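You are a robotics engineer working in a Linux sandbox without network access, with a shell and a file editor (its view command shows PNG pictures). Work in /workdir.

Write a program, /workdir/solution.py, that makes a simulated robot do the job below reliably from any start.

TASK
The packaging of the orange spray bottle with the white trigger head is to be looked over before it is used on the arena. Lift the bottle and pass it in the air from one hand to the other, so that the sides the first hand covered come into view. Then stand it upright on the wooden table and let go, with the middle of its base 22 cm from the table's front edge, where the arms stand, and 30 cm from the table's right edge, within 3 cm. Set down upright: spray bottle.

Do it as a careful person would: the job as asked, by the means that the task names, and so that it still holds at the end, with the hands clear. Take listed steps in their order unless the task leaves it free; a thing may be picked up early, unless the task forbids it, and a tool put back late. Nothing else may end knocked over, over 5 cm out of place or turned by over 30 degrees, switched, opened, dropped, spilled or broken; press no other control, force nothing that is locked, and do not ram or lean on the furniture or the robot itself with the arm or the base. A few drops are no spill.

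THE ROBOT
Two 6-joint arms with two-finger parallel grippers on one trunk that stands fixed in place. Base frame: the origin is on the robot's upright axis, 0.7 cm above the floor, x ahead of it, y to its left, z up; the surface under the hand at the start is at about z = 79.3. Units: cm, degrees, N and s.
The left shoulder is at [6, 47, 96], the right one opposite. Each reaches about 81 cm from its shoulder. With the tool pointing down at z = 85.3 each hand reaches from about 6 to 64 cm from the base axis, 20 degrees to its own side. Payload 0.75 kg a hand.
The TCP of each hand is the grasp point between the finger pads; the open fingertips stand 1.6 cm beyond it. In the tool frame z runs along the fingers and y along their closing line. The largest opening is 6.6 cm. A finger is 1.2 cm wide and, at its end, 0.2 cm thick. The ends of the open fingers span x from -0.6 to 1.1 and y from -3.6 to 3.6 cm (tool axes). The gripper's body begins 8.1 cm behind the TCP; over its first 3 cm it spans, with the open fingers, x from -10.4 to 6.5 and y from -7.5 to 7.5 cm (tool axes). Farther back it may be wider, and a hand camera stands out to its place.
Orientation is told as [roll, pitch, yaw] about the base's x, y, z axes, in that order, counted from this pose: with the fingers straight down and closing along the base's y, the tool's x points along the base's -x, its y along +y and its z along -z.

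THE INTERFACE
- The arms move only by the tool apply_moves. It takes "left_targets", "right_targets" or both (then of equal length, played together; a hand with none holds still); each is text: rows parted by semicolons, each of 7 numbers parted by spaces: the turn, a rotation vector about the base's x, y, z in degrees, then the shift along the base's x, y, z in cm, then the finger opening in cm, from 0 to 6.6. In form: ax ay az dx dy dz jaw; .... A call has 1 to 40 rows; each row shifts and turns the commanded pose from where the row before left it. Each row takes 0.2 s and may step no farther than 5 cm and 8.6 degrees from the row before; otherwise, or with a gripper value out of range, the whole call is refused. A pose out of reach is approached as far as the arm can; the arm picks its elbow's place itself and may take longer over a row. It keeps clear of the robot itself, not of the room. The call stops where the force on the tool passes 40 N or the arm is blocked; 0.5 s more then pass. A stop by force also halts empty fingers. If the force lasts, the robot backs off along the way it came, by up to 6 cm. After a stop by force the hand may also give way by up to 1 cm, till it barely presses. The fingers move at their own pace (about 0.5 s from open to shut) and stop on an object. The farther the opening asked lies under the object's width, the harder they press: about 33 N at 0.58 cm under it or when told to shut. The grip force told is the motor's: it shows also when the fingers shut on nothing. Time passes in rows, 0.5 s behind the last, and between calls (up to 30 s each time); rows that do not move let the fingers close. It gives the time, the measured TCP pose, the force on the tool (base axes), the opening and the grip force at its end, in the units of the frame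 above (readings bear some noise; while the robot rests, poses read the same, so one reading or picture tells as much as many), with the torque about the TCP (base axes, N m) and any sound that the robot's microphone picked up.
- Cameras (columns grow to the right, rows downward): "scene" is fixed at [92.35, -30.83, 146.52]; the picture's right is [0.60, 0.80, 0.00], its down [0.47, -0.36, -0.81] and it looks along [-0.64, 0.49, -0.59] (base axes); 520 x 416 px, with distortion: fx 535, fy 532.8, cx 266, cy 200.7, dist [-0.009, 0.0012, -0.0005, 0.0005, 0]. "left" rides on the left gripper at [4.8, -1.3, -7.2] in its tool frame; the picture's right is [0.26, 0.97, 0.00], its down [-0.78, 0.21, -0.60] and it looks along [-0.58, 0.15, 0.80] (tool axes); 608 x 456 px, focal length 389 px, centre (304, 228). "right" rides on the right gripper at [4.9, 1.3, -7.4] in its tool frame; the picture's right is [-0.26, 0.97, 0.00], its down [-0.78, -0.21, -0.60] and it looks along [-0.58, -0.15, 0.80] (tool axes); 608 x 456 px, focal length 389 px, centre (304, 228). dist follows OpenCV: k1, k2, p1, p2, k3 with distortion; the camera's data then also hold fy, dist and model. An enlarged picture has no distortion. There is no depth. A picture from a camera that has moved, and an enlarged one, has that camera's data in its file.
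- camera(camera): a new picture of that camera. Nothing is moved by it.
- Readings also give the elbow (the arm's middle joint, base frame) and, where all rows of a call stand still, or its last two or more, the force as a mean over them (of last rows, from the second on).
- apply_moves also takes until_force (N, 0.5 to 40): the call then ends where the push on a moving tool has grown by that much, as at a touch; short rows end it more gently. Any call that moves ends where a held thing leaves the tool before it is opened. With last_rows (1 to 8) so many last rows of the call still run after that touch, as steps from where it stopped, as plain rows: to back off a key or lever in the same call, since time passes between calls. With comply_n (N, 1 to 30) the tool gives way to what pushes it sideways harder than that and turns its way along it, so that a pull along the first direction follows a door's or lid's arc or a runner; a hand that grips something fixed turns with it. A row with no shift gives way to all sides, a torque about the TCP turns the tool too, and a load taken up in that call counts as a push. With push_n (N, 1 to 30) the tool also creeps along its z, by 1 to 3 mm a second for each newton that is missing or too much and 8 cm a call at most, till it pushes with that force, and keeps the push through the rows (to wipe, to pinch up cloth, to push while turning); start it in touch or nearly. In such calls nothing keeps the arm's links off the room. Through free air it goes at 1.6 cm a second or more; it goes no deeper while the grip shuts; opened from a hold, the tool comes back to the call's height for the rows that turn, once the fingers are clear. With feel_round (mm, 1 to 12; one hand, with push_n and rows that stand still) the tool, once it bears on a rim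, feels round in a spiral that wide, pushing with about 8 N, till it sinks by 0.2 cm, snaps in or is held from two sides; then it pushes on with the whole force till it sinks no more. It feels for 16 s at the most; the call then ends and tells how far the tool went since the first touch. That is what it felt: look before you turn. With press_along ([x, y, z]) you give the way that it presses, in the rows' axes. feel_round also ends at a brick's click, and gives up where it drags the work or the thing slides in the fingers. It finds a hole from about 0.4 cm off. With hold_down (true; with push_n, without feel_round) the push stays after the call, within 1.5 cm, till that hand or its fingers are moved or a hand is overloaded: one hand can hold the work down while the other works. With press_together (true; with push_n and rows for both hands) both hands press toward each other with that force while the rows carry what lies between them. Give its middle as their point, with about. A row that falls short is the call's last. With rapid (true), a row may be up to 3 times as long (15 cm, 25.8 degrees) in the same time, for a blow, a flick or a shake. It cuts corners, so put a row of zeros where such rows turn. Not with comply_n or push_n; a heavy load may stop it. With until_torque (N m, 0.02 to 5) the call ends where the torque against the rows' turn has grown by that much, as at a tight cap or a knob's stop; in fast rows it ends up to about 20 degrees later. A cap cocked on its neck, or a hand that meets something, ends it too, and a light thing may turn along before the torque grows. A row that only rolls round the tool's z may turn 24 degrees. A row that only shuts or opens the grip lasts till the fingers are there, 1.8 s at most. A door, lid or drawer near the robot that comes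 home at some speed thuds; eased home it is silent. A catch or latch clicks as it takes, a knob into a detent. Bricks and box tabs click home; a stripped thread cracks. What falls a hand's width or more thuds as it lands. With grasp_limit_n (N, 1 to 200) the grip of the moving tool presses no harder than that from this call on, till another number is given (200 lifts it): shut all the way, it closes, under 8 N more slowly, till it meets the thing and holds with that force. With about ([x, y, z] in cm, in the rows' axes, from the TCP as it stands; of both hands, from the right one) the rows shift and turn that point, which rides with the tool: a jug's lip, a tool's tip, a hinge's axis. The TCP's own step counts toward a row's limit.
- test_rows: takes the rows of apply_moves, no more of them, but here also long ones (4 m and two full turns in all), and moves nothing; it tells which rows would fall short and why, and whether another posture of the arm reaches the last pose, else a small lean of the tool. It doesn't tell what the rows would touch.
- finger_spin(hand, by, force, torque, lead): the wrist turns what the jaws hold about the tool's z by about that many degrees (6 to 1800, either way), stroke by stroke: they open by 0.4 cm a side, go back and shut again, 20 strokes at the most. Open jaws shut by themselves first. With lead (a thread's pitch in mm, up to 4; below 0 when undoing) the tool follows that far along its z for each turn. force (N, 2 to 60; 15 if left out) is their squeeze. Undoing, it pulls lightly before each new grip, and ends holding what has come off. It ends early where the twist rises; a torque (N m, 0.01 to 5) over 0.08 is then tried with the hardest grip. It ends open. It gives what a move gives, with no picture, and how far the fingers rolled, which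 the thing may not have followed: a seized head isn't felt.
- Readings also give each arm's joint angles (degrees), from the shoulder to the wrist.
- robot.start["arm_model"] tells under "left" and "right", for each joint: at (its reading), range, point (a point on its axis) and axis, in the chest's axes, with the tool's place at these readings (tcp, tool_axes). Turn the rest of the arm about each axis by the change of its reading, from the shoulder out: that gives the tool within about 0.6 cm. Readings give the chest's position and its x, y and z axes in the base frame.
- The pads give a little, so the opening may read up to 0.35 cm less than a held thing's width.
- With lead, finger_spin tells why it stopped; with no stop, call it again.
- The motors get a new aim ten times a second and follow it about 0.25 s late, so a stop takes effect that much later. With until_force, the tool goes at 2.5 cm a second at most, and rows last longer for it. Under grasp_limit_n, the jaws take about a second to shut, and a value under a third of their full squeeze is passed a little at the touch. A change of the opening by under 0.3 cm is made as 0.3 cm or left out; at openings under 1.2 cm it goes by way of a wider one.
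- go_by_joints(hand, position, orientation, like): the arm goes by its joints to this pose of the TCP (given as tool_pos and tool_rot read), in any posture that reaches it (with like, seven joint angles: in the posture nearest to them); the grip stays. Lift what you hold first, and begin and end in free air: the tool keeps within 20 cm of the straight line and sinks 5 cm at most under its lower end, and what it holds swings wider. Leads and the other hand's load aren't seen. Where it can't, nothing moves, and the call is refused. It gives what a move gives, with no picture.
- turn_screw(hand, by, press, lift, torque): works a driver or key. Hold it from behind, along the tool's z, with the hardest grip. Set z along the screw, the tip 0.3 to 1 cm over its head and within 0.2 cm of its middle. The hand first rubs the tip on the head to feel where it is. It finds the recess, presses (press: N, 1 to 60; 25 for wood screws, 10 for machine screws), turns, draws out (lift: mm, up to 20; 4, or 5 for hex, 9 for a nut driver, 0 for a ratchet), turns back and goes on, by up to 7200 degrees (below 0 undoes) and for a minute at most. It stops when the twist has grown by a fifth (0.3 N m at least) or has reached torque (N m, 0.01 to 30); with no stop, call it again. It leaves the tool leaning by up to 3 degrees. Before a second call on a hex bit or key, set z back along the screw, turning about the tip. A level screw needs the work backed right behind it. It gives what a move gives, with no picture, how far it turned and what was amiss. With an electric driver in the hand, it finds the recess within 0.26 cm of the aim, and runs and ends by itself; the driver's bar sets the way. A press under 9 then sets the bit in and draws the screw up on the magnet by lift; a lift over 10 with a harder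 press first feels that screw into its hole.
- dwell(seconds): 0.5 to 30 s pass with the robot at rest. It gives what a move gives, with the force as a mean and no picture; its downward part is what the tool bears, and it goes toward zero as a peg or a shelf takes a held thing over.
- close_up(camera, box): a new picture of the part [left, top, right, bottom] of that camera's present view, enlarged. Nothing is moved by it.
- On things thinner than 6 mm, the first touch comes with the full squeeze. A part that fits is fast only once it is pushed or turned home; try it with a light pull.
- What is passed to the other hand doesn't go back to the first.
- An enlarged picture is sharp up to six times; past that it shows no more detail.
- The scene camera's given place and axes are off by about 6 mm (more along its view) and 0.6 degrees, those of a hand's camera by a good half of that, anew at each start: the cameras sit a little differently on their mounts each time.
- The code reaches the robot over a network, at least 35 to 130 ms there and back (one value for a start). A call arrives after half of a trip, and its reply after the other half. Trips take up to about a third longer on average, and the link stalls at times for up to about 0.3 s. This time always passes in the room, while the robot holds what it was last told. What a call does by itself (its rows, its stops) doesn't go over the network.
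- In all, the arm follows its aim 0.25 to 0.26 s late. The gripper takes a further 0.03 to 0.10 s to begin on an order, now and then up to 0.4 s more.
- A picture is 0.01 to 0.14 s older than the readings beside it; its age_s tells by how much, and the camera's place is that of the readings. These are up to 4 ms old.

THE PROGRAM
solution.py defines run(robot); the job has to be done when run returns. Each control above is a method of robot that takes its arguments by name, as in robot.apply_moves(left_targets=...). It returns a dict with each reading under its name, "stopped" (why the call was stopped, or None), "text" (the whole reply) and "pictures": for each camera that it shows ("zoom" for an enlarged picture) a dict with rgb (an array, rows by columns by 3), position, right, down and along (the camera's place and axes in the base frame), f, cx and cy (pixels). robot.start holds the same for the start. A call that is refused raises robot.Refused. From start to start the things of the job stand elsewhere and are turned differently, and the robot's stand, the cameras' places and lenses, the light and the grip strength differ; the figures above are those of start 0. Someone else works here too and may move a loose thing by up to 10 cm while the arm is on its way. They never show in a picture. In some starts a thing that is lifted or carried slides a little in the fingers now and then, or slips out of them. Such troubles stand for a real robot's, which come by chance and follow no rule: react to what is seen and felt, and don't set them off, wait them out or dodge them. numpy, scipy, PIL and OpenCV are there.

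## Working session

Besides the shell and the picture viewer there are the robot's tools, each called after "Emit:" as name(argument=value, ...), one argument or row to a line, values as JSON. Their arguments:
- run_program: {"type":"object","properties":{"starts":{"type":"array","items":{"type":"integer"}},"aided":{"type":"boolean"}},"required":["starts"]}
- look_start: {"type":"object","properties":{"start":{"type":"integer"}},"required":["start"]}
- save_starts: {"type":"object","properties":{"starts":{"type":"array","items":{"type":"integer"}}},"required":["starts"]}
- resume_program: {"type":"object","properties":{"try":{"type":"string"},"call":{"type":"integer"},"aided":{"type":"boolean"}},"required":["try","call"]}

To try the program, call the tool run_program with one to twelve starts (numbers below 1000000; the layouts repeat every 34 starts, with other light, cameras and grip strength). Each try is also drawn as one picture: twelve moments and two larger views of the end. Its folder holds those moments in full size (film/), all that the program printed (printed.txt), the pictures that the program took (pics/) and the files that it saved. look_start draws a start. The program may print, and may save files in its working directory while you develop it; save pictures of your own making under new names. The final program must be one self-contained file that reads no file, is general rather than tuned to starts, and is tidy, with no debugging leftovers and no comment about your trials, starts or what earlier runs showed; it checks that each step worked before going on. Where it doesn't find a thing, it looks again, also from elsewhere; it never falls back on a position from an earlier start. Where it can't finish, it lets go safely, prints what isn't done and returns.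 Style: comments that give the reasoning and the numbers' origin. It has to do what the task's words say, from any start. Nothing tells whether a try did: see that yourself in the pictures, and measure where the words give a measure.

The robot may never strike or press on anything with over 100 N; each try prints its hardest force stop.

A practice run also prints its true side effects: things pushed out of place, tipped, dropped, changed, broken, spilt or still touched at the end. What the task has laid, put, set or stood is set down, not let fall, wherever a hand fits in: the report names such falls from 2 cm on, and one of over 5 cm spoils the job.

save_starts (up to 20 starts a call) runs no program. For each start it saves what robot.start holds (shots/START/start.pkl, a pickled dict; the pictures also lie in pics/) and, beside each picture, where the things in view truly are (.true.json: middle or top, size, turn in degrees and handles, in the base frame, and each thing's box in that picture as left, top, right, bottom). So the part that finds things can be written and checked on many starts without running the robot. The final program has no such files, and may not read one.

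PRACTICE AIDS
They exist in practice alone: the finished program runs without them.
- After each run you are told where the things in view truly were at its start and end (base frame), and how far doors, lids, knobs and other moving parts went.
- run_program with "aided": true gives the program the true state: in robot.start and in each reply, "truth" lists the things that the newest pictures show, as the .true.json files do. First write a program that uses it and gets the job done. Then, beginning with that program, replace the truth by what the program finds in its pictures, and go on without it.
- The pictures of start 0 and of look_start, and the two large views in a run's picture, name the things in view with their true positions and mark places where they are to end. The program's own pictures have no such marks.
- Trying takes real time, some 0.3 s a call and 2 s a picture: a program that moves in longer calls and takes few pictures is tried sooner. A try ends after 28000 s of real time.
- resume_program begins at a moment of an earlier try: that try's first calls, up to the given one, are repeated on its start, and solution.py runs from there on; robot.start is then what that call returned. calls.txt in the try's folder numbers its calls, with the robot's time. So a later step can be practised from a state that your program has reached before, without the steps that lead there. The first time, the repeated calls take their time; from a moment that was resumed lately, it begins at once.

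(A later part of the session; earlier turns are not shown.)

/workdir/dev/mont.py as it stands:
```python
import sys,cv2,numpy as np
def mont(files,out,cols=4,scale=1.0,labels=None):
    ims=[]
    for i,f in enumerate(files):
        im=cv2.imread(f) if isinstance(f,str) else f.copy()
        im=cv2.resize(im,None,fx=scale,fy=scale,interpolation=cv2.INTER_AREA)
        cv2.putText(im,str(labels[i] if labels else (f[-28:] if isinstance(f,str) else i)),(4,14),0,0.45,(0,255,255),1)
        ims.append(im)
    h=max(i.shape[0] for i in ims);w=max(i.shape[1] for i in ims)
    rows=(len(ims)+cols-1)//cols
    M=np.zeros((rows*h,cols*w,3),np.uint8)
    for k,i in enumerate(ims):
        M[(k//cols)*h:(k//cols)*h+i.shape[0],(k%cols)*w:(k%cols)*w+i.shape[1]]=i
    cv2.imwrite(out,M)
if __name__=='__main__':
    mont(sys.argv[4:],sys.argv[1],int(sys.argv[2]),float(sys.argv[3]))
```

```bash
cd /workdir && f(){ sed -n '/KNOCKED/,$p' runs/$1/log.txt | sed 's/  */ /g; s/stopped in row/STOP/' | cut -c1-160; }; f 015_start0 | head -42; echo; f 015_start4 | grep -E 'look|>>>|STOP' | cut -c1-150 | head -20;  f 015_start6 | head -3; python3 dev/mont.py /tmp/a.png 4 0.5 $(ls runs/015_start0/fit_* | head -8) $(ls runs/015_start4/fit_* | head -4)
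```

```text
>>> KNOCKED 180
 look 36 scene 129 0.70 0.73 mid [31.7 4.9 81.9] foot 82.7 yaw 92 tilt [ 3.5 -93.9] tcp | TRUE mid [31.7 6.4 81.5] foot 77.6 yaw 92 tilt 96
#37 61s l 21 [ -5.5 -16.1 -8.7] -> [ 31.8 20.6 107.7] F [-5. 6. -2.] w 6.6 0.0 
#38 63s l 9 [-14.8 -15.7 6.3] -> [ 17.2 4.8 113.8] F [ -5. 22. -15.] w 6.6 0.0 
#39 65s l 7 [ -0.4 0.1 -17.7] -> [16.6 4.8 95.9] F [ 3. -6. 4.] w 4.99 0.0 
 look 40 left 212 0.66 0.66 mid [31.6 6.6 82. ] foot 82.9 yaw 92 tilt [ 3.2 -94.8] tcp [ -2.1 -15.3 24.9] | TRUE mid [31.7 6.4 81.5] foot 77.6 yaw 92 tilt 96
#41 67s l 7 [ 8.7 2.3 -8.3] -> [25.4 7.1 88.2] F [ 0. -4. 6.] w 4.99 0.1 
 look 42 left 181 0.69 0.71 mid [32. 6.7 81.8] foot 82.7 yaw 92 tilt [ 3.9 -94.4] tcp [-0.2 -7.1 17.2] | TRUE mid [31.7 6.4 81.5] foot 77.6 yaw 92 tilt 96
#43 70s l 6 [ 3. 0.1 -6.6] -> [28.2 7.3 81.6] F [ 0. -3. 6.] w 4.99 0.1 
 look 44 left 129 0.64 0.77 mid [32. 6.7 81.6] foot 82.3 yaw 92 tilt [ 3. -93.8] tcp [ 0. -0.5 14.9] | TRUE mid [31.7 6.4 81.5] foot 77.6 yaw 92 tilt 96
#45 71s l 3 [0. 0. 0.] -> [28.2 7.4 81.5] F [-4. 4. 5.] w 2.64 33.1 
 look 46 left 85 0.56 0.70 mid [32.1 7.1 81.6] foot 82.3 yaw 91 tilt [ 2.5 -93.8] tcp [-0.3 -0.4 15.1] | TRUE mid [31.8 6.6 81.5] foot 77.6 yaw 90 tilt 96
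#47 73s l 5 [ 0.4 -0.3 2.9] -> [28.4 7.4 83.9] F [-10. 14. -2.] w 2.64 33.3 
#48 75s l 5 [ 1.2 -0.5 3.3] -> [29.7 6.9 87. ] F [-13. 15. -4.] w 2.64 33.5 
#49 77s l 9 [0.5 5. 0.1] -> [30.2 11.7 86. ] F [ 12. -15. -8.] w 2.64 32.7 
#50 80s l 9 [2.4 4.7 1. ] -> [32.5 16.3 86.9] F [ 12. -14. -9.] w 2.6 33.1 
#51 82s l 9 [ 3.9 3.4 -0. ] -> [36.1 19.9 87.2] F [-2. 1. -8.] w 2.6 32.6 
#52 85s l 9 [ 5.1 1.5 -0.5] -> [41.2 21.5 87.6] F [-15. 10. -4.] w 2.64 33.2 
#53 88s l 10 [ 5.1 -0.3 -1. ] -> [46.6 21. 86.6] F [-9. 5. -1.] w 2.6 32.9 
#54 90s l 9 [ 4.4 -1.8 -0.2] -> [51. 19.2 86.2] F [-21. 13. -3.] w 2.6 33.4 
#55 93s l 10 [ 3.7 -3.7 0.1] -> [55. 15.7 86.1] F [-26. 19. -5.] w 2.6 33.0 
#56 95s l 7 [-2.1 -1. 3.2] -> [52.8 14.9 87.3] F [ 21. -19. -5.] w 2.6 33.1 
#57 97s l 7 [-2.3 -1.4 4.4] -> [50.4 13.2 91.3] F [ 16. -19. -8.] w 2.57 32.7 
#58 99s l 7 [-2.7 -1.3 2. ] -> [48. 11.7 94.4] F [ 9. -12. -5.] w 2.57 32.6 
#59 101s l 7 [-3.3 -1.6 -0.3] -> [44.7 10.3 95.3] F [-5. 10. -2.] w 2.57 32.9 
#60 103s l 7 [-3.1 -2.1 -1.2] -> [41.6 8.3 93.9] F [-8. 22. -0.] w 2.57 32.9 
 look 61 left 77 0.50 0.83 mid [41.5 6.4 91.3] foot 80.1 yaw -56 tilt [ 2.1 -1.9] tcp [-0.2 -0.2 14.9] | TRUE mid [41.2 6.6 90.9] foot 79.4 yaw -57 tilt 4
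#62 104s l 3 [ 0. 0. -0.5] -> [41.6 8.3 93.7] F [-3. 8. 0.] w 2.57 32.9 
#63 106s l 3 [ 0. 0. -0.5] -> [41.6 8.3 93.6] F [-5. 16. 4.] w 2.57 32.7 
#64 107s l 3 [ 0. 0. -0.5] -> [41.7 8.3 93.6] F [-6. 14. 8.] w 2.57 33.2 
 look 65 left 73 0.48 0.84 mid [41.5 6.3 91.2] foot 79.9 yaw -56 tilt [ 1.9 -2.1] tcp [-0.2 -0.2 14.8] | TRUE mid [41.3 6.5 90.6] foot 79.2 yaw -58 tilt 4
#66 108s l 2 [0. 0. 1.2] -> [41.7 8.3 93.6] F [-3. 8. -0.] w 2.57 33.4 
#67 110s l 3 [0. 0. 0.] -> [41.7 8.2 93.7] F [ 3. -8. -2.] w 4.96 0.0 
#68 112s l 6 [-5.7 -4.1 1.9] -> [36.1 4.1 96.3] F [-6. 25. 3.] w 4.96 0.1 
#69 113s l 7 [-3.6 -3.5 16.3] -> [ 33.5 1. 109.1] F [-2. 15. 2.] w 4.96 0.2 
#70 114s r 2 [-0.1 0. -0.3] -> [ 38.3 -35.8 113.8] F [15. -5. 5.] w 6.6 0.1 
#71 116s l 11 [0.8 8.6 1.5] -> [ 33.4 2. 107.9] F [-0. 0. -8.] w 6.57 0.0 
#72 117s l 21 [ 1.5 16.5 4.4] -> [ 33.4 2.5 107.8] F [-1. 1. -8.] w 6.57 0.1 
#73 119s l 33 [ 2.8 24.6 6.2] -> [ 33.4 3.5 107.8] F [ 1. -3. -4.] w 6.57 0.1 
#74 123s l 26 [ 5.4 33.2 6.9] -> [ 42.6 17.6 120.5] F [ 11. -11. 9.] w 6.57 0.0 
 look 75 scene 162 0.93 0.89 mid [42.1 5.4 91.3] foot 80.1 yaw -58 tilt [-0.6 -0.2] tcp | TRUE mid [41.8 7. 90.5] foot 79.3 yaw -58 tilt 0
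>>> the bottle stands out of reach

>>> KNOCKED 0
 look 35 scene BAD 97 0.36 0.52 mid [49.9 16.1 81.8] foot 81.9 yaw -111 tilt [33. 84.] tcp | TRUE mid [51.2 16. 81.7] foot 77.9 yaw 75 tilt 95
 look 36 left BAD 72 0.84 0.59 mid [51.5 16.7 82.3] foot 83.1 yaw 76 tilt [23.3 91.1] tcp [15.3 30.8 -8.4] | TRUE mid [51.2 16. 81.7] foot 77.9 yaw 75
 look 37 right 104 0.85 0.63 mid [51.7 16.4 81.3] foot 81.2 yaw 68 tilt [32.9 83.2] tcp [-53.5 33.8 18.2] | TRUE mid [51.2 16. 81.7] foot 77.9 yaw 75 
 look 42 left BAD 91 0.40 0.50 mid [51.8 16.1 80.3] foot 81.0 yaw 74 tilt [25.8 90.2] tcp [ 1. 17. 3.4] | TRUE mid [51.2 16. 81.7] foot 77.9 yaw 75 ti
>>> the bottle isn't where it was
 look 48 scene BAD 97 0.36 0.52 mid [49.9 16.1 81.8] foot 81.9 yaw -112 tilt [33.2 83.9] tcp | TRUE mid [51.2 16. 81.7] foot 77.9 yaw 75 tilt 95
 look 49 left BAD 71 0.84 0.61 mid [51.5 16.8 82.2] foot 83.0 yaw 77 tilt [21.7 91.6] tcp [15.7 31.5 -8.8] | TRUE mid [51.2 16. 81.7] foot 77.9 yaw 75
 look 50 right 107 0.87 0.66 mid [51.7 16.3 81.3] foot 81.2 yaw 68 tilt [33.5 82.9] tcp [-52.9 34.2 18.5] | TRUE mid [51.2 16. 81.7] foot 77.9 yaw 75 
 look 54 left 103 0.43 0.52 mid [51.4 16.3 80.3] foot 80.5 yaw 74 tilt [25.3 87.6] tcp [ 1. 16.5 4.4] | TRUE mid [51.2 16. 81.7] foot 77.9 yaw 75 tilt
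 look 57 left 110 0.76 0.90 mid [50.7 16.2 81.6] foot 82.6 yaw 76 tilt [23.4 92.5] tcp [ 0.4 5.1 13.2] | TRUE mid [51.2 16. 81.7] foot 77.9 yaw 75 til
 look 59 left 120 0.81 0.92 mid [50.7 16.2 81.5] foot 82.6 yaw 76 tilt [23.1 92.8] tcp [-0. 0.4 14.8] | TRUE mid [51.2 16. 81.7] foot 77.9 yaw 75 tilt
 look 61 left 77 0.89 0.97 mid [50.8 16.1 81.3] foot 82.3 yaw 76 tilt [23.3 92.1] tcp [ 0.1 0.6 14.7] | TRUE mid [51.2 15.9 81.7] foot 77.9 yaw 75 til
 look 70 left BAD 1 0.01 0.61 mid [37.9 18.4 91.3] foot 80.1 yaw 108 tilt [-0. 0.5] tcp [ 0.1 0.7 14.7] | TRUE mid [37.9 18.5 91.8] foot 80.2 yaw 107 
 look 76 left BAD 3 0.04 0.58 mid [37.8 18.2 90.6] foot 79.3 yaw 107 tilt [ 0.9 -1.8] tcp [ 0.2 0.5 14.5] | TRUE mid [37.8 18.3 90.8] foot 79.2 yaw 10
 look 85 scene 176 0.84 0.86 mid [40.2 18.6 91.3] foot 80.1 yaw 106 tilt [ 0.2 -0.1] tcp | TRUE mid [40.2 19.1 90.6] foot 79.4 yaw 106 tilt 0
 look 87 left 160 0.88 0.78 mid [40.6 19.5 91.5] foot 80.2 yaw 106 tilt [-0.8 0.4] tcp [ 5.4 0.5 32.6] | TRUE mid [40.2 19.1 90.6] foot 79.4 yaw 106 t
 look 90 left 172 0.91 0.89 mid [40.6 19.3 90.9] foot 79.6 yaw 106 tilt [-0.3 0.4] tcp [ 3.1 0.1 26.1] | TRUE mid [40.2 19.1 90.6] foot 79.4 yaw 106 t
 look 93 left 160 0.74 0.93 mid [40.6 19.3 90.6] foot 79.4 yaw 106 tilt [0.2 0.4] tcp [ 0.3 -0.1 20.3] | TRUE mid [40.2 19.1 90.6] foot 79.4 yaw 106 t
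 look 95 left 57 0.83 0.90 mid [40.8 19.3 90.6] foot 79.4 yaw 106 tilt [0.1 0.6] tcp [ 0.3 0.1 20.3] | TRUE mid [40.3 19.2 90.6] foot 79.4 yaw 106 til
>>> KNOCKED 170
 look 37 scene 96 0.67 0.74 mid [31.5 2.1 82.5] foot 83.4 yaw 81 tilt [-13.6 -93.7] tcp | TRUE mid [29.1 1. 81.8] foot 78.0 yaw 81 tilt 95
>>> the bottle lies out of reach
```

View /tmp/a.png

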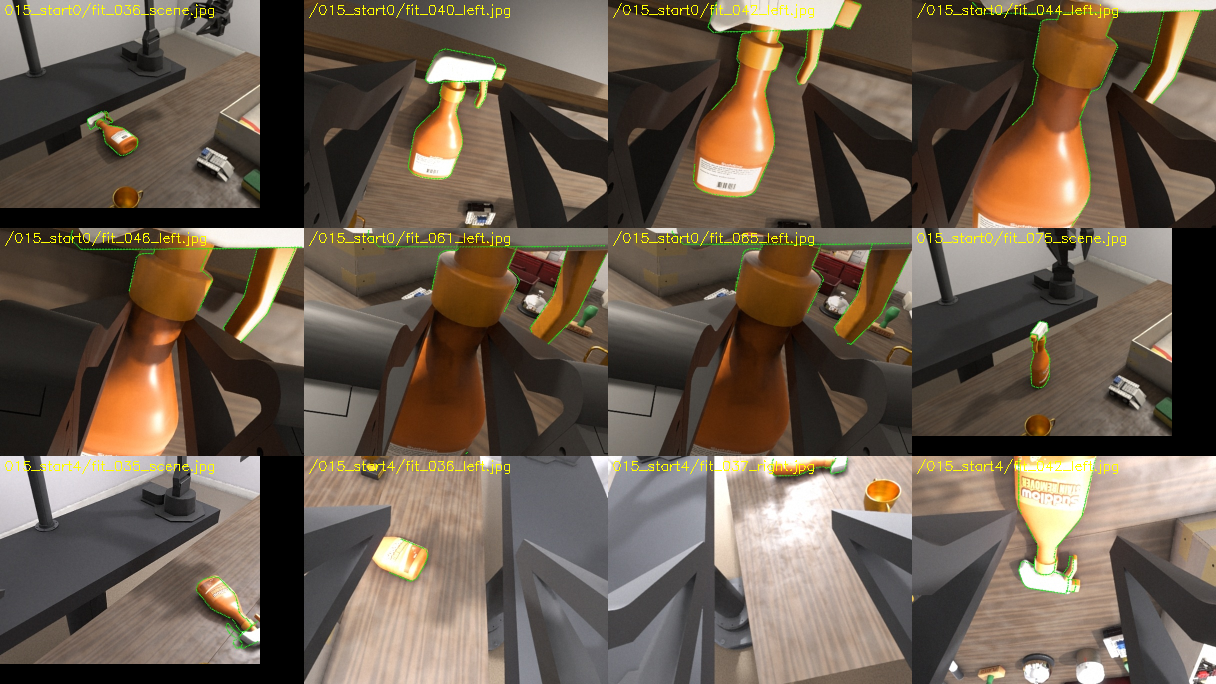

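```bash
cd /workdir && wc -l src/* && cat src/a_geom.py src/b_view.py src/c_bottle.py
```

```text
   75 src/a_geom.py
   95 src/b_view.py
  192 src/c_bottle.py
  173 src/d_table.py
   82 src/e_arm.py
   46 src/f_grips.py
  296 src/g_job.py
  959 total
from itertools import combinations, product

import cv2
import numpy as np
from scipy.spatial.transform import Rotation

# ---------------------------------------------------------------- geometry

UP = np.array([0.0, 0.0, 1.0])
TOOL_DOWN = np.diag([-1.0, 1.0, -1.0])   # the tool's axes at roll = pitch = yaw = 0


def turn(vector):
    """Rotation matrix of a rotation vector in degrees."""
    return cv2.Rodrigues(np.radians(np.asarray(vector, float)))[0]


def turn_vector(matrix):
    return Rotation.from_matrix(matrix).as_rotvec(degrees=True)


def length(vector):
    return float(np.linalg.norm(vector))


def unit(vector):
    return np.asarray(vector, float) / max(length(vector), 1e-9)


def heading(vector):
    return float(np.degrees(np.arctan2(vector[1], vector[0])))


def wrap(angle):
    return (angle + 180.0) % 360.0 - 180.0


def turn_between(a, b):
    """Shortest rotation vector (degrees) that takes the unit vector a to b."""
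    axis = np.cross(a, b)
    return unit(axis) * np.degrees(np.arctan2(length(axis), a @ b))


def pointing(azimuth, lean):
    """Tool axes for fingers that lean from straight down toward an azimuth, with the hand's
    camera on the upper side. From there it looks down past the fingers at the table."""
    return turn([0, 0, azimuth]) @ turn([0, -lean, 0]) @ TOOL_DOWN @ turn([0, 0, 180])


class Pose:
    """A place p and the axes R (as columns)."""

    def __init__(self, p, R):
        self.p, self.R = np.array(p, float), np.array(R, float)

    def __matmul__(self, other):
        return Pose(self.p + self.R @ other.p, self.R @ other.R)

    def inverse(self):
        return Pose(-self.R.T @ self.p, self.R.T)

    def points(self, local):
        return np.asarray(local, float) @ self.R.T + self.p

    def shifted(self, by):
        return Pose(self.p + by, self.R)

    def turned(self, vector, about):
        R = turn(vector)
        return Pose(about + R @ (self.p - about), R @ self.R)

    def tilt(self):
        return length(turn_between(self.R[:, 2], UP))


# ---------------------------------------------------------------- pictures

# A finger as (z, x range, y range from its inner face) in the tool frame, with 0.4 cm to spare
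# all round because the camera sits that much off its given place.
FINGER_SECTIONS = ((1.9, (-1.0, 1.0), (-0.4, 0.6)), (-6.0, (-1.8, 2.1), (-0.4, 3.4)))


class View:
    """One picture with its camera. For a hand's camera, tool and opening mask the fingers."""

    def __init__(self, picture, tool=None, opening=0.0, wood=None):
        self.f = np.array([picture["f"], picture.get("fy", picture["f"])], float)
        self.centre = np.array([picture["cx"], picture["cy"]], float)
        axes = np.column_stack([picture["right"], picture["down"], picture["along"]])
        self.pose = Pose(picture["position"], Rotation.from_matrix(axes).as_matrix())
        rgb = np.ascontiguousarray(picture["rgb"])
        if picture.get("dist") is not None:
            lens = np.array([[self.f[0], 0, self.centre[0]], [0, self.f[1], self.centre[1]], [0, 0, 1]])
            rgb = cv2.undistort(rgb, lens, np.array(picture["dist"], float))
        self.rgb = rgb.astype(np.float32)
        self.shape = rgb.shape[:2]
        red, green, blue = cv2.split(cv2.GaussianBlur(self.rgb, (0, 0), 0.8))
        # Red against blue hardly changes in shade: about 0 on white, 0.3 on wood, 0.8 on orange.
        self.warmth = (red - blue) / (np.maximum(red, blue) + 15)
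        hue = (green - blue) / np.maximum(red - blue, 1)        # 0 is red, 1 is yellow
        # In glare the red is clipped and orange shows as pale yellow; it still counts as orange.
        glare = ramp(red, 240, 252) * ramp(hue, 0.5, 0.65) * ramp(red - blue, 35, 60)
        self.warmth = np.maximum(self.warmth, np.where(glare > 0, 0.65 * glare, -1))
        hue[glare > 0.5] = 0.6
        self.whiteness = 0.35 * np.log(blue + 20) - self.warmth
        self.free = np.ones(self.shape, np.uint8)
        self.free[[0, 1, -2, -1], :] = self.free[:, [0, 1, -2, -1]] = 0
        if tool is not None:
            for side in (-1, 1):
                corners = [(x, side * (opening / 2 + y), z)
                           for z, xs, ys in FINGER_SECTIONS for x in xs for y in ys]
                fill(self.free, self.hull(tool.points(corners))[0], 0)
        self.free = self.free > 0
        # The colour cast differs between cameras, so the limits go by the warmth of the wood.
        # White lies about 0.18 below it. The fingers are as neutral, but darker.
        if wood is None:
            brown = self.free & (self.warmth > 0.1) & (self.warmth < 0.5) & (red > 45)
            wood = np.median(self.warmth[brown]) if brown.any() else 0.25
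        self.wood = wood
        self.orange = (self.warmth > 0.4 + 0.45 * wood) & (hue > 0.17) & (hue < 0.85) & (red > 45)
        self.white = (self.warmth < wood - 0.1) & (blue > 85)

    def project(self, points):
        local = (np.asarray(points, float) - self.pose.p) @ self.pose.R
        depth = local[..., 2:]
        return self.centre + self.f * local[..., :2] / np.maximum(depth, 0.3), depth[..., 0]

    def rays(self, pixels):
        flat = (np.asarray(pixels, float) - self.centre) / self.f
        return np.concatenate([flat, np.ones_like(flat[..., :1])], -1) @ self.pose.R.T

    def at_height(self, pixels, z):
        rays = self.rays(pixels)
        return self.pose.p + rays * (z - self.pose.p[2]) / np.minimum(rays[..., 2:], -1e-3)

    def hull(self, points):
        """Outline of a convex body in the picture, and which of its points form it."""
        pixels = self.project(points)[0]
        order = cv2.convexHull(pixels.astype(np.float32), returnPoints=False)[:, 0]
        return pixels[order], order


class HandView(View):
    """A hand camera's picture. Its pose is the one that the arm's calibration gives."""

    def __init__(self, picture, arm):
        super().__init__(picture, arm.read, arm.width, arm.wood)
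        self.arm, self.joints, self.read = arm, arm.joints, arm.read
        self.on_tool = arm.read.inverse() @ self.pose
        self.correct()

    def correct(self):
        self.pose = self.arm.correction(self.joints) @ self.read @ self.on_tool.shifted(self.arm.mount)


def ramp(value, low, high):
    return np.clip((value - low) / (high - low), 0, 1)


def fill(image, polygon, value):
    cv2.fillConvexPoly(image, np.round(polygon * 8).astype(np.int32), value, shift=3)


def sample(image, pixels, smooth=True):
    pixels = np.asarray(pixels, np.float32)
    values = cv2.remap(image.astype(np.float32, copy=False), pixels[..., 0], pixels[..., 1],
                       cv2.INTER_LINEAR if smooth else cv2.INTER_NEAREST)
    return values.reshape(pixels.shape[:-1] + image.shape[2:])


# ---------------------------------------------------------------- the bottle

# Its frame: the origin in the middle of the base, x toward the nozzle, z up.
# The sizes (cm) were measured in pictures of it. Each part is convex.

def rings(*sections):
    """Points of level rings, each given as (height, half width, half thickness, squareness)."""
    angle = np.linspace(0, 2 * np.pi, 24, endpoint=False)
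    circle = np.column_stack([np.cos(angle), np.sin(angle)])
    return np.vstack([np.column_stack([np.sign(circle) * abs(circle) ** (2 / square) * (a, b),
                                       np.full(24, z)]) for z, a, b, square in sections])


def slab(half, bevel, *profile):
    """Points of a flat part with bevelled edges, from its profile in (x, z)."""
    outer = np.array(profile, float)
    sides = np.array([unit(side) for side in np.roll(outer, -1, 0) - outer])
    inward = np.column_stack([sides[:, 1], -sides[:, 0]])
    inner = outer + bevel * np.array([unit(way) for way in inward + np.roll(inward, 1, 0)])
    return np.array([(x, sign * y, z) for sign in (-1, 1)
                     for y, ring in ((half - bevel, outer), (half, inner)) for x, z in ring])


ORANGE, WHITE = 1, 2
PARTS = (
    (ORANGE, rings((0, 3.2, 2.0, 2.7), (0.8, 4.03, 2.5, 2.7), (8.2, 4.0, 2.52, 2.7),    # body
                   (9.5, 3.55, 2.25, 2.6), (13, 1.77, 1.6, 2.1))),
    (ORANGE, rings((13, 1.77, 1.6, 2.1), (14.1, 1.3, 1.3, 2))),                         # shoulder
    (ORANGE, rings((14.1, 1.3, 1.3, 2), (16.4, 1.3, 1.3, 2))),                          # neck
    (ORANGE, rings((16.4, 1.62, 1.62, 2), (18.15, 1.62, 1.62, 2))),                     # collar
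    (ORANGE, rings((18.15, 1.0, 1.0, 2), (19.3, 1.0, 1.0, 2))),                         # stem
    (ORANGE, slab(0.7, 0.1, (3.1, 19.9), (3.85, 20.1), (4.5, 17.5), (3.8, 17.6))),      # trigger
    (ORANGE, slab(0.7, 0.1, (3.8, 17.6), (4.5, 17.5), (4.2, 15.7), (3.7, 15.7))),
    (ORANGE, slab(0.8, 0.15, (4.25, 20.6), (4.25, 22.1), (5.6, 22.1), (5.6, 20.6))),    # nozzle
    (WHITE, slab(1.18, 0.2, (-3.85, 18.4), (-3.3, 20.8), (-2.75, 21.8), (-2.2, 22.15),  # head
                 (4.0, 22.5), (4.25, 22.2), (4.25, 20.35), (1.0, 19.4), (-3.5, 18.15))),
)
MIDDLE = np.array([0.0, 0.0, 11.0])
BELLY = np.array([0.0, 0.0, 8.0])        # about the middle of all that is orange
HALF_THICK = 2.5


def draw_bottle(view, bottle):
    """The picture's pixels labelled with the part that should show there (0: none)."""
    labels = np.zeros(view.shape, np.uint8)
    hulls = [view.hull(bottle.points(points)) for _, points in PARTS]
    eye = (bottle.inverse() @ view.pose).p
    distances = [length(eye - np.clip(eye, points.min(0), points.max(0))) for _, points in PARTS]
    for k in np.argsort(distances)[::-1]:
        fill(labels, hulls[k][0], int(k) + 1)
    return labels, hulls


def colours_of(labels):
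    return np.array([0] + [colour for colour, _ in PARTS], np.uint8)[labels]


def outline(view, bottle, spacing):
    """Points on the bottle where the colour should change: places, outward normals, colours."""
    labels, hulls = draw_bottle(view, bottle)
    places, normals, parts = [], [], []
    for k, (pixels, order) in enumerate(hulls):
        pixels, corners = np.vstack([pixels, pixels[:1]]), PARTS[k][1][np.r_[order, order[0]]]
        sides = np.diff(pixels, axis=0)
        sizes = np.maximum(np.linalg.norm(sides, axis=1), 1e-6)
        ends = np.r_[0, np.cumsum(sizes)]
        steps = np.arange(spacing / 2, ends[-1], spacing)
        side = np.searchsorted(ends, steps) - 1
        share = ((steps - ends[side]) / sizes[side])[:, None]
        places.append(corners[side] * (1 - share) + corners[side + 1] * share)
        normals.append(np.column_stack([sides[side, 1], -sides[side, 0]]) / sizes[side, None])
        parts.append(np.full(len(steps), k + 1))
    places, normals, parts = np.vstack(places), np.vstack(normals), np.concatenate(parts)
    pixels, depth = view.project(bottle.points(places))
    keep = (depth > 1) & (pixels > 4).all(1) & (pixels < np.array(view.shape[::-1]) - 5).all(1)
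    places, normals, parts, pixels = places[keep], normals[keep], parts[keep], pixels[keep]

    def at(image, offset):
        columns, rows = np.round(pixels + offset * normals).astype(int).T
        return image[rows, columns]

    colours = colours_of(parts)
    keep = (at(labels, -1.5) == parts) & (colours_of(at(labels, 2.0)) != colours) & at(view.free, 0)
    return places[keep], normals[keep], colours[keep]


def find_edges(view, pixels, normals, colours, reach):
    """For each outline point, how far along its normal the colour really ends, if it does."""
    steps = np.arange(-reach - 3, reach + 4)
    lines = pixels[:, None] + steps[None, :, None] * normals[:, None]
    orange = (colours == ORANGE)[:, None]
    value = np.where(orange, sample(view.warmth, lines), sample(view.whiteness, lines))
    inside = np.where(orange, sample(view.orange, lines), sample(view.white, lines)) > 0.5
    free = sample(view.free, lines) > 0.99
    drop = value[:, 1:-5] + value[:, 2:-4] - value[:, 4:-2] - value[:, 5:-1]
    usable = (inside[:, :-6] | inside[:, 1:-5]) & free[:, :-6] & free[:, 6:] & (drop > 0.16)
    # Any clear edge is as good as another, so among those the nearest wins.
    peak = (drop >= np.roll(drop, 1, 1)) & (drop >= np.roll(drop, -1, 1))
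    peak[:, [0, -1]] = False
    merit = np.minimum(drop, 0.5) * (usable & peak) * (1 - 0.5 * abs(steps[3:-3]) / reach)
    best, row = np.clip(merit.argmax(1), 1, 2 * reach - 1), np.arange(len(pixels))
    before, top, after = (drop[row, best + k] for k in (-1, 0, 1))
    fine = np.clip(0.5 * (after - before) / np.maximum(2 * top - before - after, 1e-3), -0.5, 0.5)
    return best - reach + fine, merit.max(1) > 0


def centre_on_colours(view, bottle, reach):
    """Shifts the bottle across the view, by up to reach cm, to where the colours suit it best."""
    depth = max(view.project(bottle.points(MIDDLE))[1], 8.0)
    pad = int(min(reach * view.f[0] / depth, 200) / 3) + 1
    colours = colours_of(draw_bottle(view, bottle)[0])
    score = 0
    for colour, seen in ((ORANGE, view.orange), (WHITE, view.white)):
        inner = (colours == colour)[::3, ::3].astype(np.float32)
        rim = cv2.dilate(inner, np.ones((7, 7))) - inner
        seen = np.pad((view.free * (seen - 0.3))[::3, ::3].astype(np.float32), pad)
        score = score + cv2.matchTemplate(seen, inner - 0.7 * rim, cv2.TM_CCORR)
    across = np.linspace(-1, 1, 2 * pad + 1) ** 2
    score = np.maximum(score, 1e-3) * (1 - 0.1 * (across + across[:, None]))
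    shift = 3.0 * (np.array(np.unravel_index(score.argmax(), score.shape))[::-1] - pad)
    return bottle.shifted(view.pose.R[:, :2] @ (shift / view.f * depth))


class Sighting:
    """The bottle fitted to one picture, from a guess that is off by about the given errors
    (cm along the axes and degrees about them). The guess settles what the picture can't tell."""

    def __init__(self, view, guess, place_error, turn_error, begin, axes=np.eye(3)):
        self.view, self.pose = view, begin
        self.edges = self.match = self.cover = 0.0
        errors = np.r_[np.broadcast_to(place_error, 3), np.broadcast_to(turn_error, 3)]
        root = np.kron(np.eye(2), axes) / errors
        trust = root @ root.T
        scale = view.f[0] / max(length(self.pose.points(MIDDLE) - view.pose.p), 12.0)  # px per cm
        for reach in (1.2, 1.2, 0.9, 0.7, 0.5, 0.4, 0.3, 0.3):                         # cm
            places, normals, colours = outline(view, self.pose, max(2.0, 0.25 * scale))
            if len(places) < 20:
                return
            pixels = view.project(self.pose.points(places))[0]
            offset, found = find_edges(view, pixels, normals, colours, max(3, int(reach * scale)))
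            targets = pixels + offset[:, None] * normals
            for _ in range(3):
                miss = self.improve(places, normals, targets, found, guess, trust,
                                    max(0.7, 0.3 * reach * scale))
        good = found & (abs(miss) < max(1.5, 0.2 * scale))
        self.edges, self.match = int(good.sum()), float(good.mean())
        colours = colours_of(draw_bottle(view, self.pose)[0]) * view.free
        agree = (colours == ORANGE) & view.orange | (colours == WHITE) & view.white
        self.cover = float(agree.sum() / max((colours > 0).sum(), 1))

    def improve(self, places, normals, targets, found, guess, trust, noise):
        """One Gauss-Newton step, in which edges far from the outline count for little."""
        view, pivot, points = self.view, self.pose.points(MIDDLE), self.pose.points(places)
        pixels, depth = view.project(points)
        miss = ((targets - pixels) * normals).sum(1)
        slope = np.column_stack([normals * view.f, -((pixels - view.centre) * normals).sum(1)])
        slope = slope / np.maximum(depth, 0.3)[:, None] @ view.pose.R.T
        J = np.column_stack([slope, np.radians(np.cross(points - pivot, slope))])
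        # Neighbouring points share their errors, so about five of them count as one.
        weight = found / (1 + (miss / noise) ** 2) ** 2 / (5 * noise ** 2)
        off = np.r_[pivot - guess.points(MIDDLE), turn_vector(self.pose.R @ guess.R.T)]
        step = np.linalg.solve(J.T * weight @ J + trust, J.T @ (weight * miss) - trust @ off)
        self.pose = self.pose.turned(step[3:], pivot).shifted(step[:3])
        return miss - J @ step


def best_of(sightings, edges, match):
    """The best of the sightings that are good enough, or None."""
    sound = [seen for seen in sightings if seen.edges >= edges and seen.match >= match and seen.cover >= 0.5]
    return max(sound, key=lambda seen: seen.match * seen.cover * seen.edges ** 0.3, default=None)


def standing(place, yaw):
    return Pose(place, turn([0, 0, yaw]))


def search(view, z):
    """Tries the bottle on the largest orange spots: standing, then lying on either flat side."""
    _, _, stats, centres = cv2.connectedComponentsWithStats(view.orange.astype(np.uint8))
    areas = stats[1:, cv2.CC_STAT_AREA]
    spots = [centres[k + 1] for k in np.argsort(-areas)[:4] if areas[k] > 150]
    found = []
    for rolls, height, turn_error in (((0,), BELLY[2], (2, 2, 30)), ((90, -90), HALF_THICK, (6, 6, 30))):
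        for spot, roll, yaw in product(spots, rolls, range(0, 360, 30)):
            R = turn([0, 0, yaw]) @ turn([roll, 0, 0])
            guess = Pose(view.at_height(spot, z + height) - R @ BELLY, R)
            found.append(Sighting(view, guess, (8, 8, 1), turn_error, centre_on_colours(view, guess, 5)))
        if any(seen.edges > 120 and seen.match > 0.75 for seen in found):
            break
    return best_of(found, 80, 0.55)
```

```bash
cd /workdir && cat src/d_table.py src/e_arm.py src/f_grips.py
```

```text
# ---------------------------------------------------------------- the table

CELL = 0.125     # cm per pixel of a plan view; a picture from 40 cm up has about 0.1
DISTINCT = 0.035


class Plan:
    """Pictures of a hand's camera, redrawn as seen from above on one grid."""

    def __init__(self, views, z):
        spots = np.array([view.pose.p[:2] for view in views])
        self.low = spots.min(0) - 24
        self.x, self.y = np.meshgrid(*(np.arange(a, b, CELL) for a, b in zip(self.low, spots.max(0) + 24)))
        self.colour, self.grain, self.seen = [], [], []
        for view in views:
            pixels = view.project(np.dstack([self.x, self.y, np.full_like(self.x, z)]))[0]
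            colour = np.log(sample(view.rgb, pixels) + 10)
            seen = (sample(view.free, pixels) > 0.99).astype(np.float32)
            # The band from 0.15 to 0.75 cm keeps the grain and drops noise, shadows and gloss.
            fine, broad = (blur(colour.mean(2) * seen, size) / np.maximum(blur(seen, size), 1e-3)
                           for size in (0.15, 0.75))
            self.colour.append(colour)
            self.seen.append(seen)
            self.grain.append(np.clip(fine - broad, -0.1, 0.1) * seen)

    def matches(self, reach):
        """Patches of 6 cm found in two views: (view, place, other view, place there)."""
        half, reach, found = int(3 / CELL), int(reach / CELL), []
        rim = half + reach
        whole = [cv2.erode(seen, np.ones((2 * half + 1,) * 2)) for seen in self.seen]
        for row in range(rim, self.x.shape[0] - rim, half):
            for column in range(rim, self.x.shape[1] - rim, half):
                views = [k for k in range(len(whole)) if whole[k][row, column]]
                for a, b in combinations(views, 2):
                    patch = self.grain[a][row - half:row + half + 1, column - half:column + half + 1]
                    field = self.grain[b][row - rim:row + rim + 1, column - rim:column + rim + 1]
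                    score = cv2.matchTemplate(field, patch, cv2.TM_CCOEFF_NORMED)
                    j, i = np.unravel_index(score.argmax(), score.shape)
                    # Plain straight grain fits all along its lines: the best fit must stand out.
                    rivals = score.copy()
                    rivals[max(j - 4, 0):j + 5, max(i - 4, 0):i + 5] = 0
                    if score[j, i] > max(0.7, rivals.max() + DISTINCT) and 0 < min(i, j) and max(i, j) < 2 * reach:
                        shift = np.array([i + summit(score[j, i - 1:i + 2]),
                                          j + summit(score[j - 1:j + 2, i])]) - reach
                        place = self.low + CELL * np.array([column, row])
                        found.append((a, place, b, place + CELL * shift))
        return found


def blur(image, size):
    return cv2.GaussianBlur(image, (0, 0), size / CELL)


def summit(three):
    return 0.5 * (three[2] - three[0]) / max(2 * three[1] - three[0] - three[2], 1e-6)


def calibrate(arms, views, z):
    """Finds the arms' joint offsets and the table's height from views of the wood's grain.

    Only with the right offsets and height does the grain fall on the same spot in all views.
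    Arms and views get corrected. Returns the height, or None if too little was matched."""
    size = 9 * len(arms)
    # The wrist's joints are off the most; a camera sits some millimetres off its given place.
    # What the offsets don't explain (sag, play) is left to each view: 0.3 degrees and 0.1 cm.
    errors = np.r_[np.tile([1.5, 1, 1, 4, 2.5, 4] + [0.25] * 3, len(arms)),
                   np.tile([0.3] * 3 + [0.1] * 3, len(views)), 2.0]

    def apply(state):
        for arm, own in zip(arms, state[:size].reshape(-1, 9)):
            arm.offsets, arm.mount = own[:6], own[6:]
        for view, own in zip(views, state[size:-1].reshape(-1, 6)):
            view.correct()
            view.pose = view.pose.turned(own[:3], view.pose.p).shifted(own[3:])

    state = np.r_[np.concatenate([np.r_[arm.offsets, arm.mount] for arm in arms]),
                  np.zeros(6 * len(views) + 1)]
    # The steep views lie within 2.5 cm of each other at once. The slanted ones come within that
    # reach when the first rounds have told the offsets roughly.
    slants = [length(turn_between(view.read.R @ view.on_tool.R[:, 2], -UP)) for view in views]
    for reach, slant in ((2.5, 15), (1.5, 35), (2.5, 90), (1.0, 90)):
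        apply(state)
        used = [k for k in range(len(views)) if slants[k] < slant]
        found = [(used[a], p, used[b], q)
                 for a, p, b, q in Plan([views[k] for k in used], z + state[-1]).matches(reach)]
        if len(found) < 40:
            return None
        owner = np.array([(a, b) for a, _, b, _ in found])
        pixels = np.array([[views[k].project(np.r_[place, z + state[-1]])[0]
                            for k, place in ((a, p), (b, q))] for a, p, b, q in found])

        def misfit(state):
            apply(state)
            spots = np.zeros(pixels.shape)
            for k, view in enumerate(views):
                spots[owner == k] = view.at_height(pixels[owner == k], z + state[-1])[:, :2]
            # Pointing down as at the start, the fingertips are right within some millimetres.
            return np.r_[(spots[:, 0] - spots[:, 1]).ravel(), state / errors,
                         np.concatenate([arm.error_at_start() / 0.5 for arm in arms])]

        miss, step = misfit(state), np.zeros(len(state))
        J = np.column_stack([(misfit(state + nudge) - miss) / 1e-3 for nudge in 1e-3 * np.eye(len(state))])
        weight = np.ones(len(miss))
        for noise in reach * np.repeat([0.4, 0.2, 0.1, 0.05], 2):      # false matches fade out
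            apart = np.linalg.norm((miss + J @ step)[:2 * len(found)].reshape(-1, 2), axis=1)
            weight[:2 * len(found)] = np.repeat(1 / (noise * (1 + (apart / (2 * noise)) ** 2)) ** 2, 2)
            step = -np.linalg.solve(J.T * weight @ J, J.T @ (weight * miss))
        state = state + step
    calibrate.info = (state, owner, apart)
    apply(state)
    return z + state[-1]


class Table:
    """The top's front right corner as a pose: x runs away from the front edge, y from the right."""

    def __init__(self, corner):
        self.corner, self.z = corner, corner.p[2]

    def spot(self, from_front, from_right):
        return self.corner.points([from_front, from_right, 0])

    def measure(self, point):
        """(from the front edge, from the right edge, above the top)"""
        return self.corner.inverse().points(point)


def find_table(views, z):
    """The table's corner in levelled views, or None if an edge doesn't show clearly."""
    plan = Plan(views, z)
    grain, count = np.array(plan.grain), np.sum(plan.seen, 0)
    # The floor is as brown as the top, but only at the top's height do the views agree.
    squares = (grain ** 2).sum(0)
    agreement = blur(grain.sum(0) ** 2 - squares, 0.6) / (blur(squares * (count - 1), 0.6) + 1e-9)
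    vote = ((agreement - 0.5) * (count > 1))[::4, ::4].ravel()
    cells = np.column_stack([plan.x[::4, ::4].ravel(), plan.y[::4, ::4].ravel()])
    best = (0.0, None)
    for yaw in np.arange(-20.0, 20.1):
        local = cells @ turn([0, 0, yaw])[:2, :2]
        bins = [np.arange(a, b + 0.5, 0.5) for a, b in zip(local.min(0), local.max(0))]
        votes = np.histogram2d(*local.T, bins=bins, weights=vote)[0]
        inside = votes[::-1, ::-1].cumsum(0).cumsum(1)[::-1, ::-1]
        i, j = np.unravel_index(inside.argmax(), inside.shape)
        if inside[i, j] > best[0]:
            best = (inside[i, j], Pose(turn([0, 0, yaw]) @ [bins[0][i], bins[1][j], z], turn([0, 0, yaw])))
    if best[1] is None:
        return None

    # That outline is good to a few cm. Near it, each edge is the sharpest straight step in colour.
    colour = sum(c * s[..., None] for c, s in zip(plan.colour, plan.seen)) / np.maximum(count, 1)[..., None]
    offsets, along = np.arange(-5, 6, CELL), np.arange(3, 34, 0.25)

    def edge(corner, axis):
        places = (corner.p[:2] + offsets[:, None, None] * corner.R[:2, axis]
                  + along[None, :, None] * corner.R[:2, 1 - axis] - plan.low) / CELL
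        strip, seen = sample(colour, places), sample(count, places) > 0.99
        seen = seen[3:] & seen[:-3]
        steps = np.minimum(np.linalg.norm(strip[3:] - strip[:-3], axis=2), 0.4) * seen
        strength = steps.sum(1) / np.maximum(seen.sum(1), 48)      # 12 cm of it must be in view
        # The robot's own platform shows such steps too, farther out: take the innermost one.
        last = np.flatnonzero(strength >= 0.7 * strength.max())[-1]
        first = max(last - 4, 0)
        return strength.max(), offsets[first + strength[first:last + 1].argmax()] + 1.5 * CELL

    corners = [best[1].turned([0, 0, yaw], best[1].p) for yaw in np.arange(-12, 12.1, 0.25)]
    edges = np.array([[edge(corner, 0), edge(corner, 1)] for corner in corners])
    k = edges[:, :, 0].sum(1).argmax()
    find_table.info = (edges[k], agreement, colour)
    if edges[k, :, 0].min() < 0.22:      # the grain's own lines reach 0.16
        return None
    return Table(Pose(corners[k].points([*edges[k, :, 1], 0]), corners[k].R))


# ---------------------------------------------------------------- the arms

OPEN, NARROW = 6.6, 5.0


class Arm:
    """An arm's last readings, its kinematics, and how far it truly is from its readings."""

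    def __init__(self, side, start):
        self.side = side
        model = start["arm_model"][side]
        chest = Pose(start["chest position"], np.array(start["chest axes"]).T)
        self.real = [k for k, axis in enumerate(model["axis"]) if length(axis) > 0.5]
        self.home = np.array(model["at"])[self.real]
        self.limits = np.array(model["range"])[self.real]
        self.axes = np.array([unit(chest.R @ model["axis"][k]) for k in self.real])
        self.pivots = chest.points(model["point"])[self.real]
        self.tool = chest @ Pose(model["tcp"], Rotation.from_matrix(np.array(model["tool_axes"]).T).as_matrix())
        self.offsets, self.mount = np.zeros(6), np.zeros(3)
        self.wood = None          # how warm the table looks to this hand's camera
        self.jaw = self.gape = OPEN     # the opening asked for now, and the one to let go with
        self.held = None          # the bottle's pose in the tool frame, while this hand has it
        self.update(start)

    def update(self, reply):
        rot = Rotation.from_euler("xyz", reply[self.side + "_tool_rot"], degrees=True)
        self.read = Pose(reply[self.side + "_tool_pos"], rot.as_matrix() @ TOOL_DOWN)
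        self.joints = np.array(reply[self.side + "_joint angles"])[self.real]
        self.width, self.squeeze = reply[self.side + "_gripper_width"], reply[self.side + "_finger_force"]

    def forward(self, joints):
        """The tool's pose, and each joint's axis and a point on it."""
        link, axes, pivots = Pose(np.zeros(3), np.eye(3)), [], []
        for axis, pivot, angle in zip(self.axes, self.pivots, joints - self.home):
            axes.append(link.R @ axis)
            pivots.append(link.points(pivot))
            link = link.turned(axes[-1] * angle, pivots[-1])
        return link @ self.tool, np.array(axes), np.array(pivots)

    def correction(self, joints):
        return self.forward(joints + self.offsets)[0] @ self.forward(joints)[0].inverse()

    def error_at_start(self):
        return self.forward(self.home + self.offsets)[0].p - self.tool.p

    @property
    def pose(self):
        return self.correction(self.joints) @ self.read

    def solve(self, goal, joints=None):
        """Follows the straight way to goal. Returns the joint readings there and whether the
        arm gets there."""
        joints = (self.joints if joints is None else joints) + self.offsets
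        begin = self.forward(joints)[0]
        shift, swing = goal.p - begin.p, turn_vector(goal.R @ begin.R.T)
        count = int(max(length(shift) / 4, length(swing) / 6)) + 1
        for share in np.r_[np.repeat(np.arange(1, count + 1) / count, 2), np.ones(8)]:
            tool, axes, pivots = self.forward(joints)
            # The turn is weighted by the hand's length of 20 cm; damping calms a stretched arm.
            miss = np.r_[begin.p + share * shift - tool.p,
                         20 * np.radians(turn_vector(turn(share * swing) @ begin.R @ tool.R.T))]
            J = np.vstack([np.cross(axes, tool.p - pivots).T, 20 * axes.T])
            step = np.degrees(J.T @ np.linalg.solve(J @ J.T + np.eye(6), miss))
            joints = np.clip(joints + step / max(1, abs(step).max() / 20), *self.limits.T)
        return joints - self.offsets, length(miss) < 0.3

    def slack(self, joints):
        """How far (degrees) a posture is from a joint's stop, a straight elbow or a straight wrist."""
        return min((joints - self.limits[:, 0]).min(), (self.limits[:, 1] - joints).min(),
                   joints[2] - 27, abs(joints[4]) - 5)

    def ease(self, poses, enough=40.0):
        """The least slack on the way through these poses, up to enough; -1 if one is out of reach."""
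        joints = None
        for pose in poses:
            joints, reached = self.solve(pose, joints)
            if not reached:
                return -1.0
            enough = min(enough, self.slack(joints))
        return enough


# ---------------------------------------------------------------- the grips

HEAD_GRIP = np.array([0.2, 0.0, 20.3])
NECK_GRIP = np.array([0.0, 0.0, 14.85])


class Grip:
    def __init__(self, pose, stations, gape=OPEN, twist=0.0):
        self.pose, self.stations, self.gape, self.twist = pose, [*stations, np.zeros(3)], gape, twist

    def poses(self, bottle):
        return [bottle @ self.pose.shifted(station) for station in self.stations]


def head_grips():
    for azimuth, lean, skew in ((180, 65, 0), (180, 78, 0), (180, 50, 0), (180, 78, 10), (180, 78, 18), (180, 65, -15),
                                (180, 25, 0), (180, 0, 0), (0, 0, 0)):
        way_in = turn([0, 0, azimuth]) @ [-np.tan(np.radians(0.7 * (lean - 30))), 0, 1]
        yield Grip(Pose(HEAD_GRIP, pointing(azimuth + skew, lean)), (14 * way_in, 5.5 * way_in), twist=skew)


def neck_grip(skew):
    R = turn([0, 0, skew])
    return Grip(Pose(NECK_GRIP + 0.2 * R[:, 0], pointing(skew, 85)), (R @ (-13, 0, 5), R @ (-6, 0, 1.5)),
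                OPEN if abs(skew) < 45 else NARROW)


def lying_grip(bottle, sign):
    down = unit(-bottle.R[2] * (1, 1, 0))
    R = np.column_stack([sign * UP, np.cross(down, sign * UP), down])
    return Grip(Pose(NECK_GRIP - 0.3 * down, R), (R @ (10, 0, -16), R @ (2, 0, -6)), NARROW)


def rising(bottle, swing):
    hinge, tilt = unit(np.cross(bottle.R[:, 2], UP)), bottle.tilt()
    heel = bottle.p + 2.2 * np.cross(bottle.R[:, 2], hinge)
    steps = [(10, 0)] + [(20, angle) for angle in np.linspace(0, swing, abs(swing) // 20 + 1)]
    steps += [(rise, swing) for rise in np.linspace(20, tilt, 6)[1:]]
    return [bottle.turned(rise * hinge, heel).turned(angle * UP, heel) for rise, angle in steps]


def easiest(options, ease):
    best = max(options, key=ease)
    return best if ease(best) > 3 else None
```

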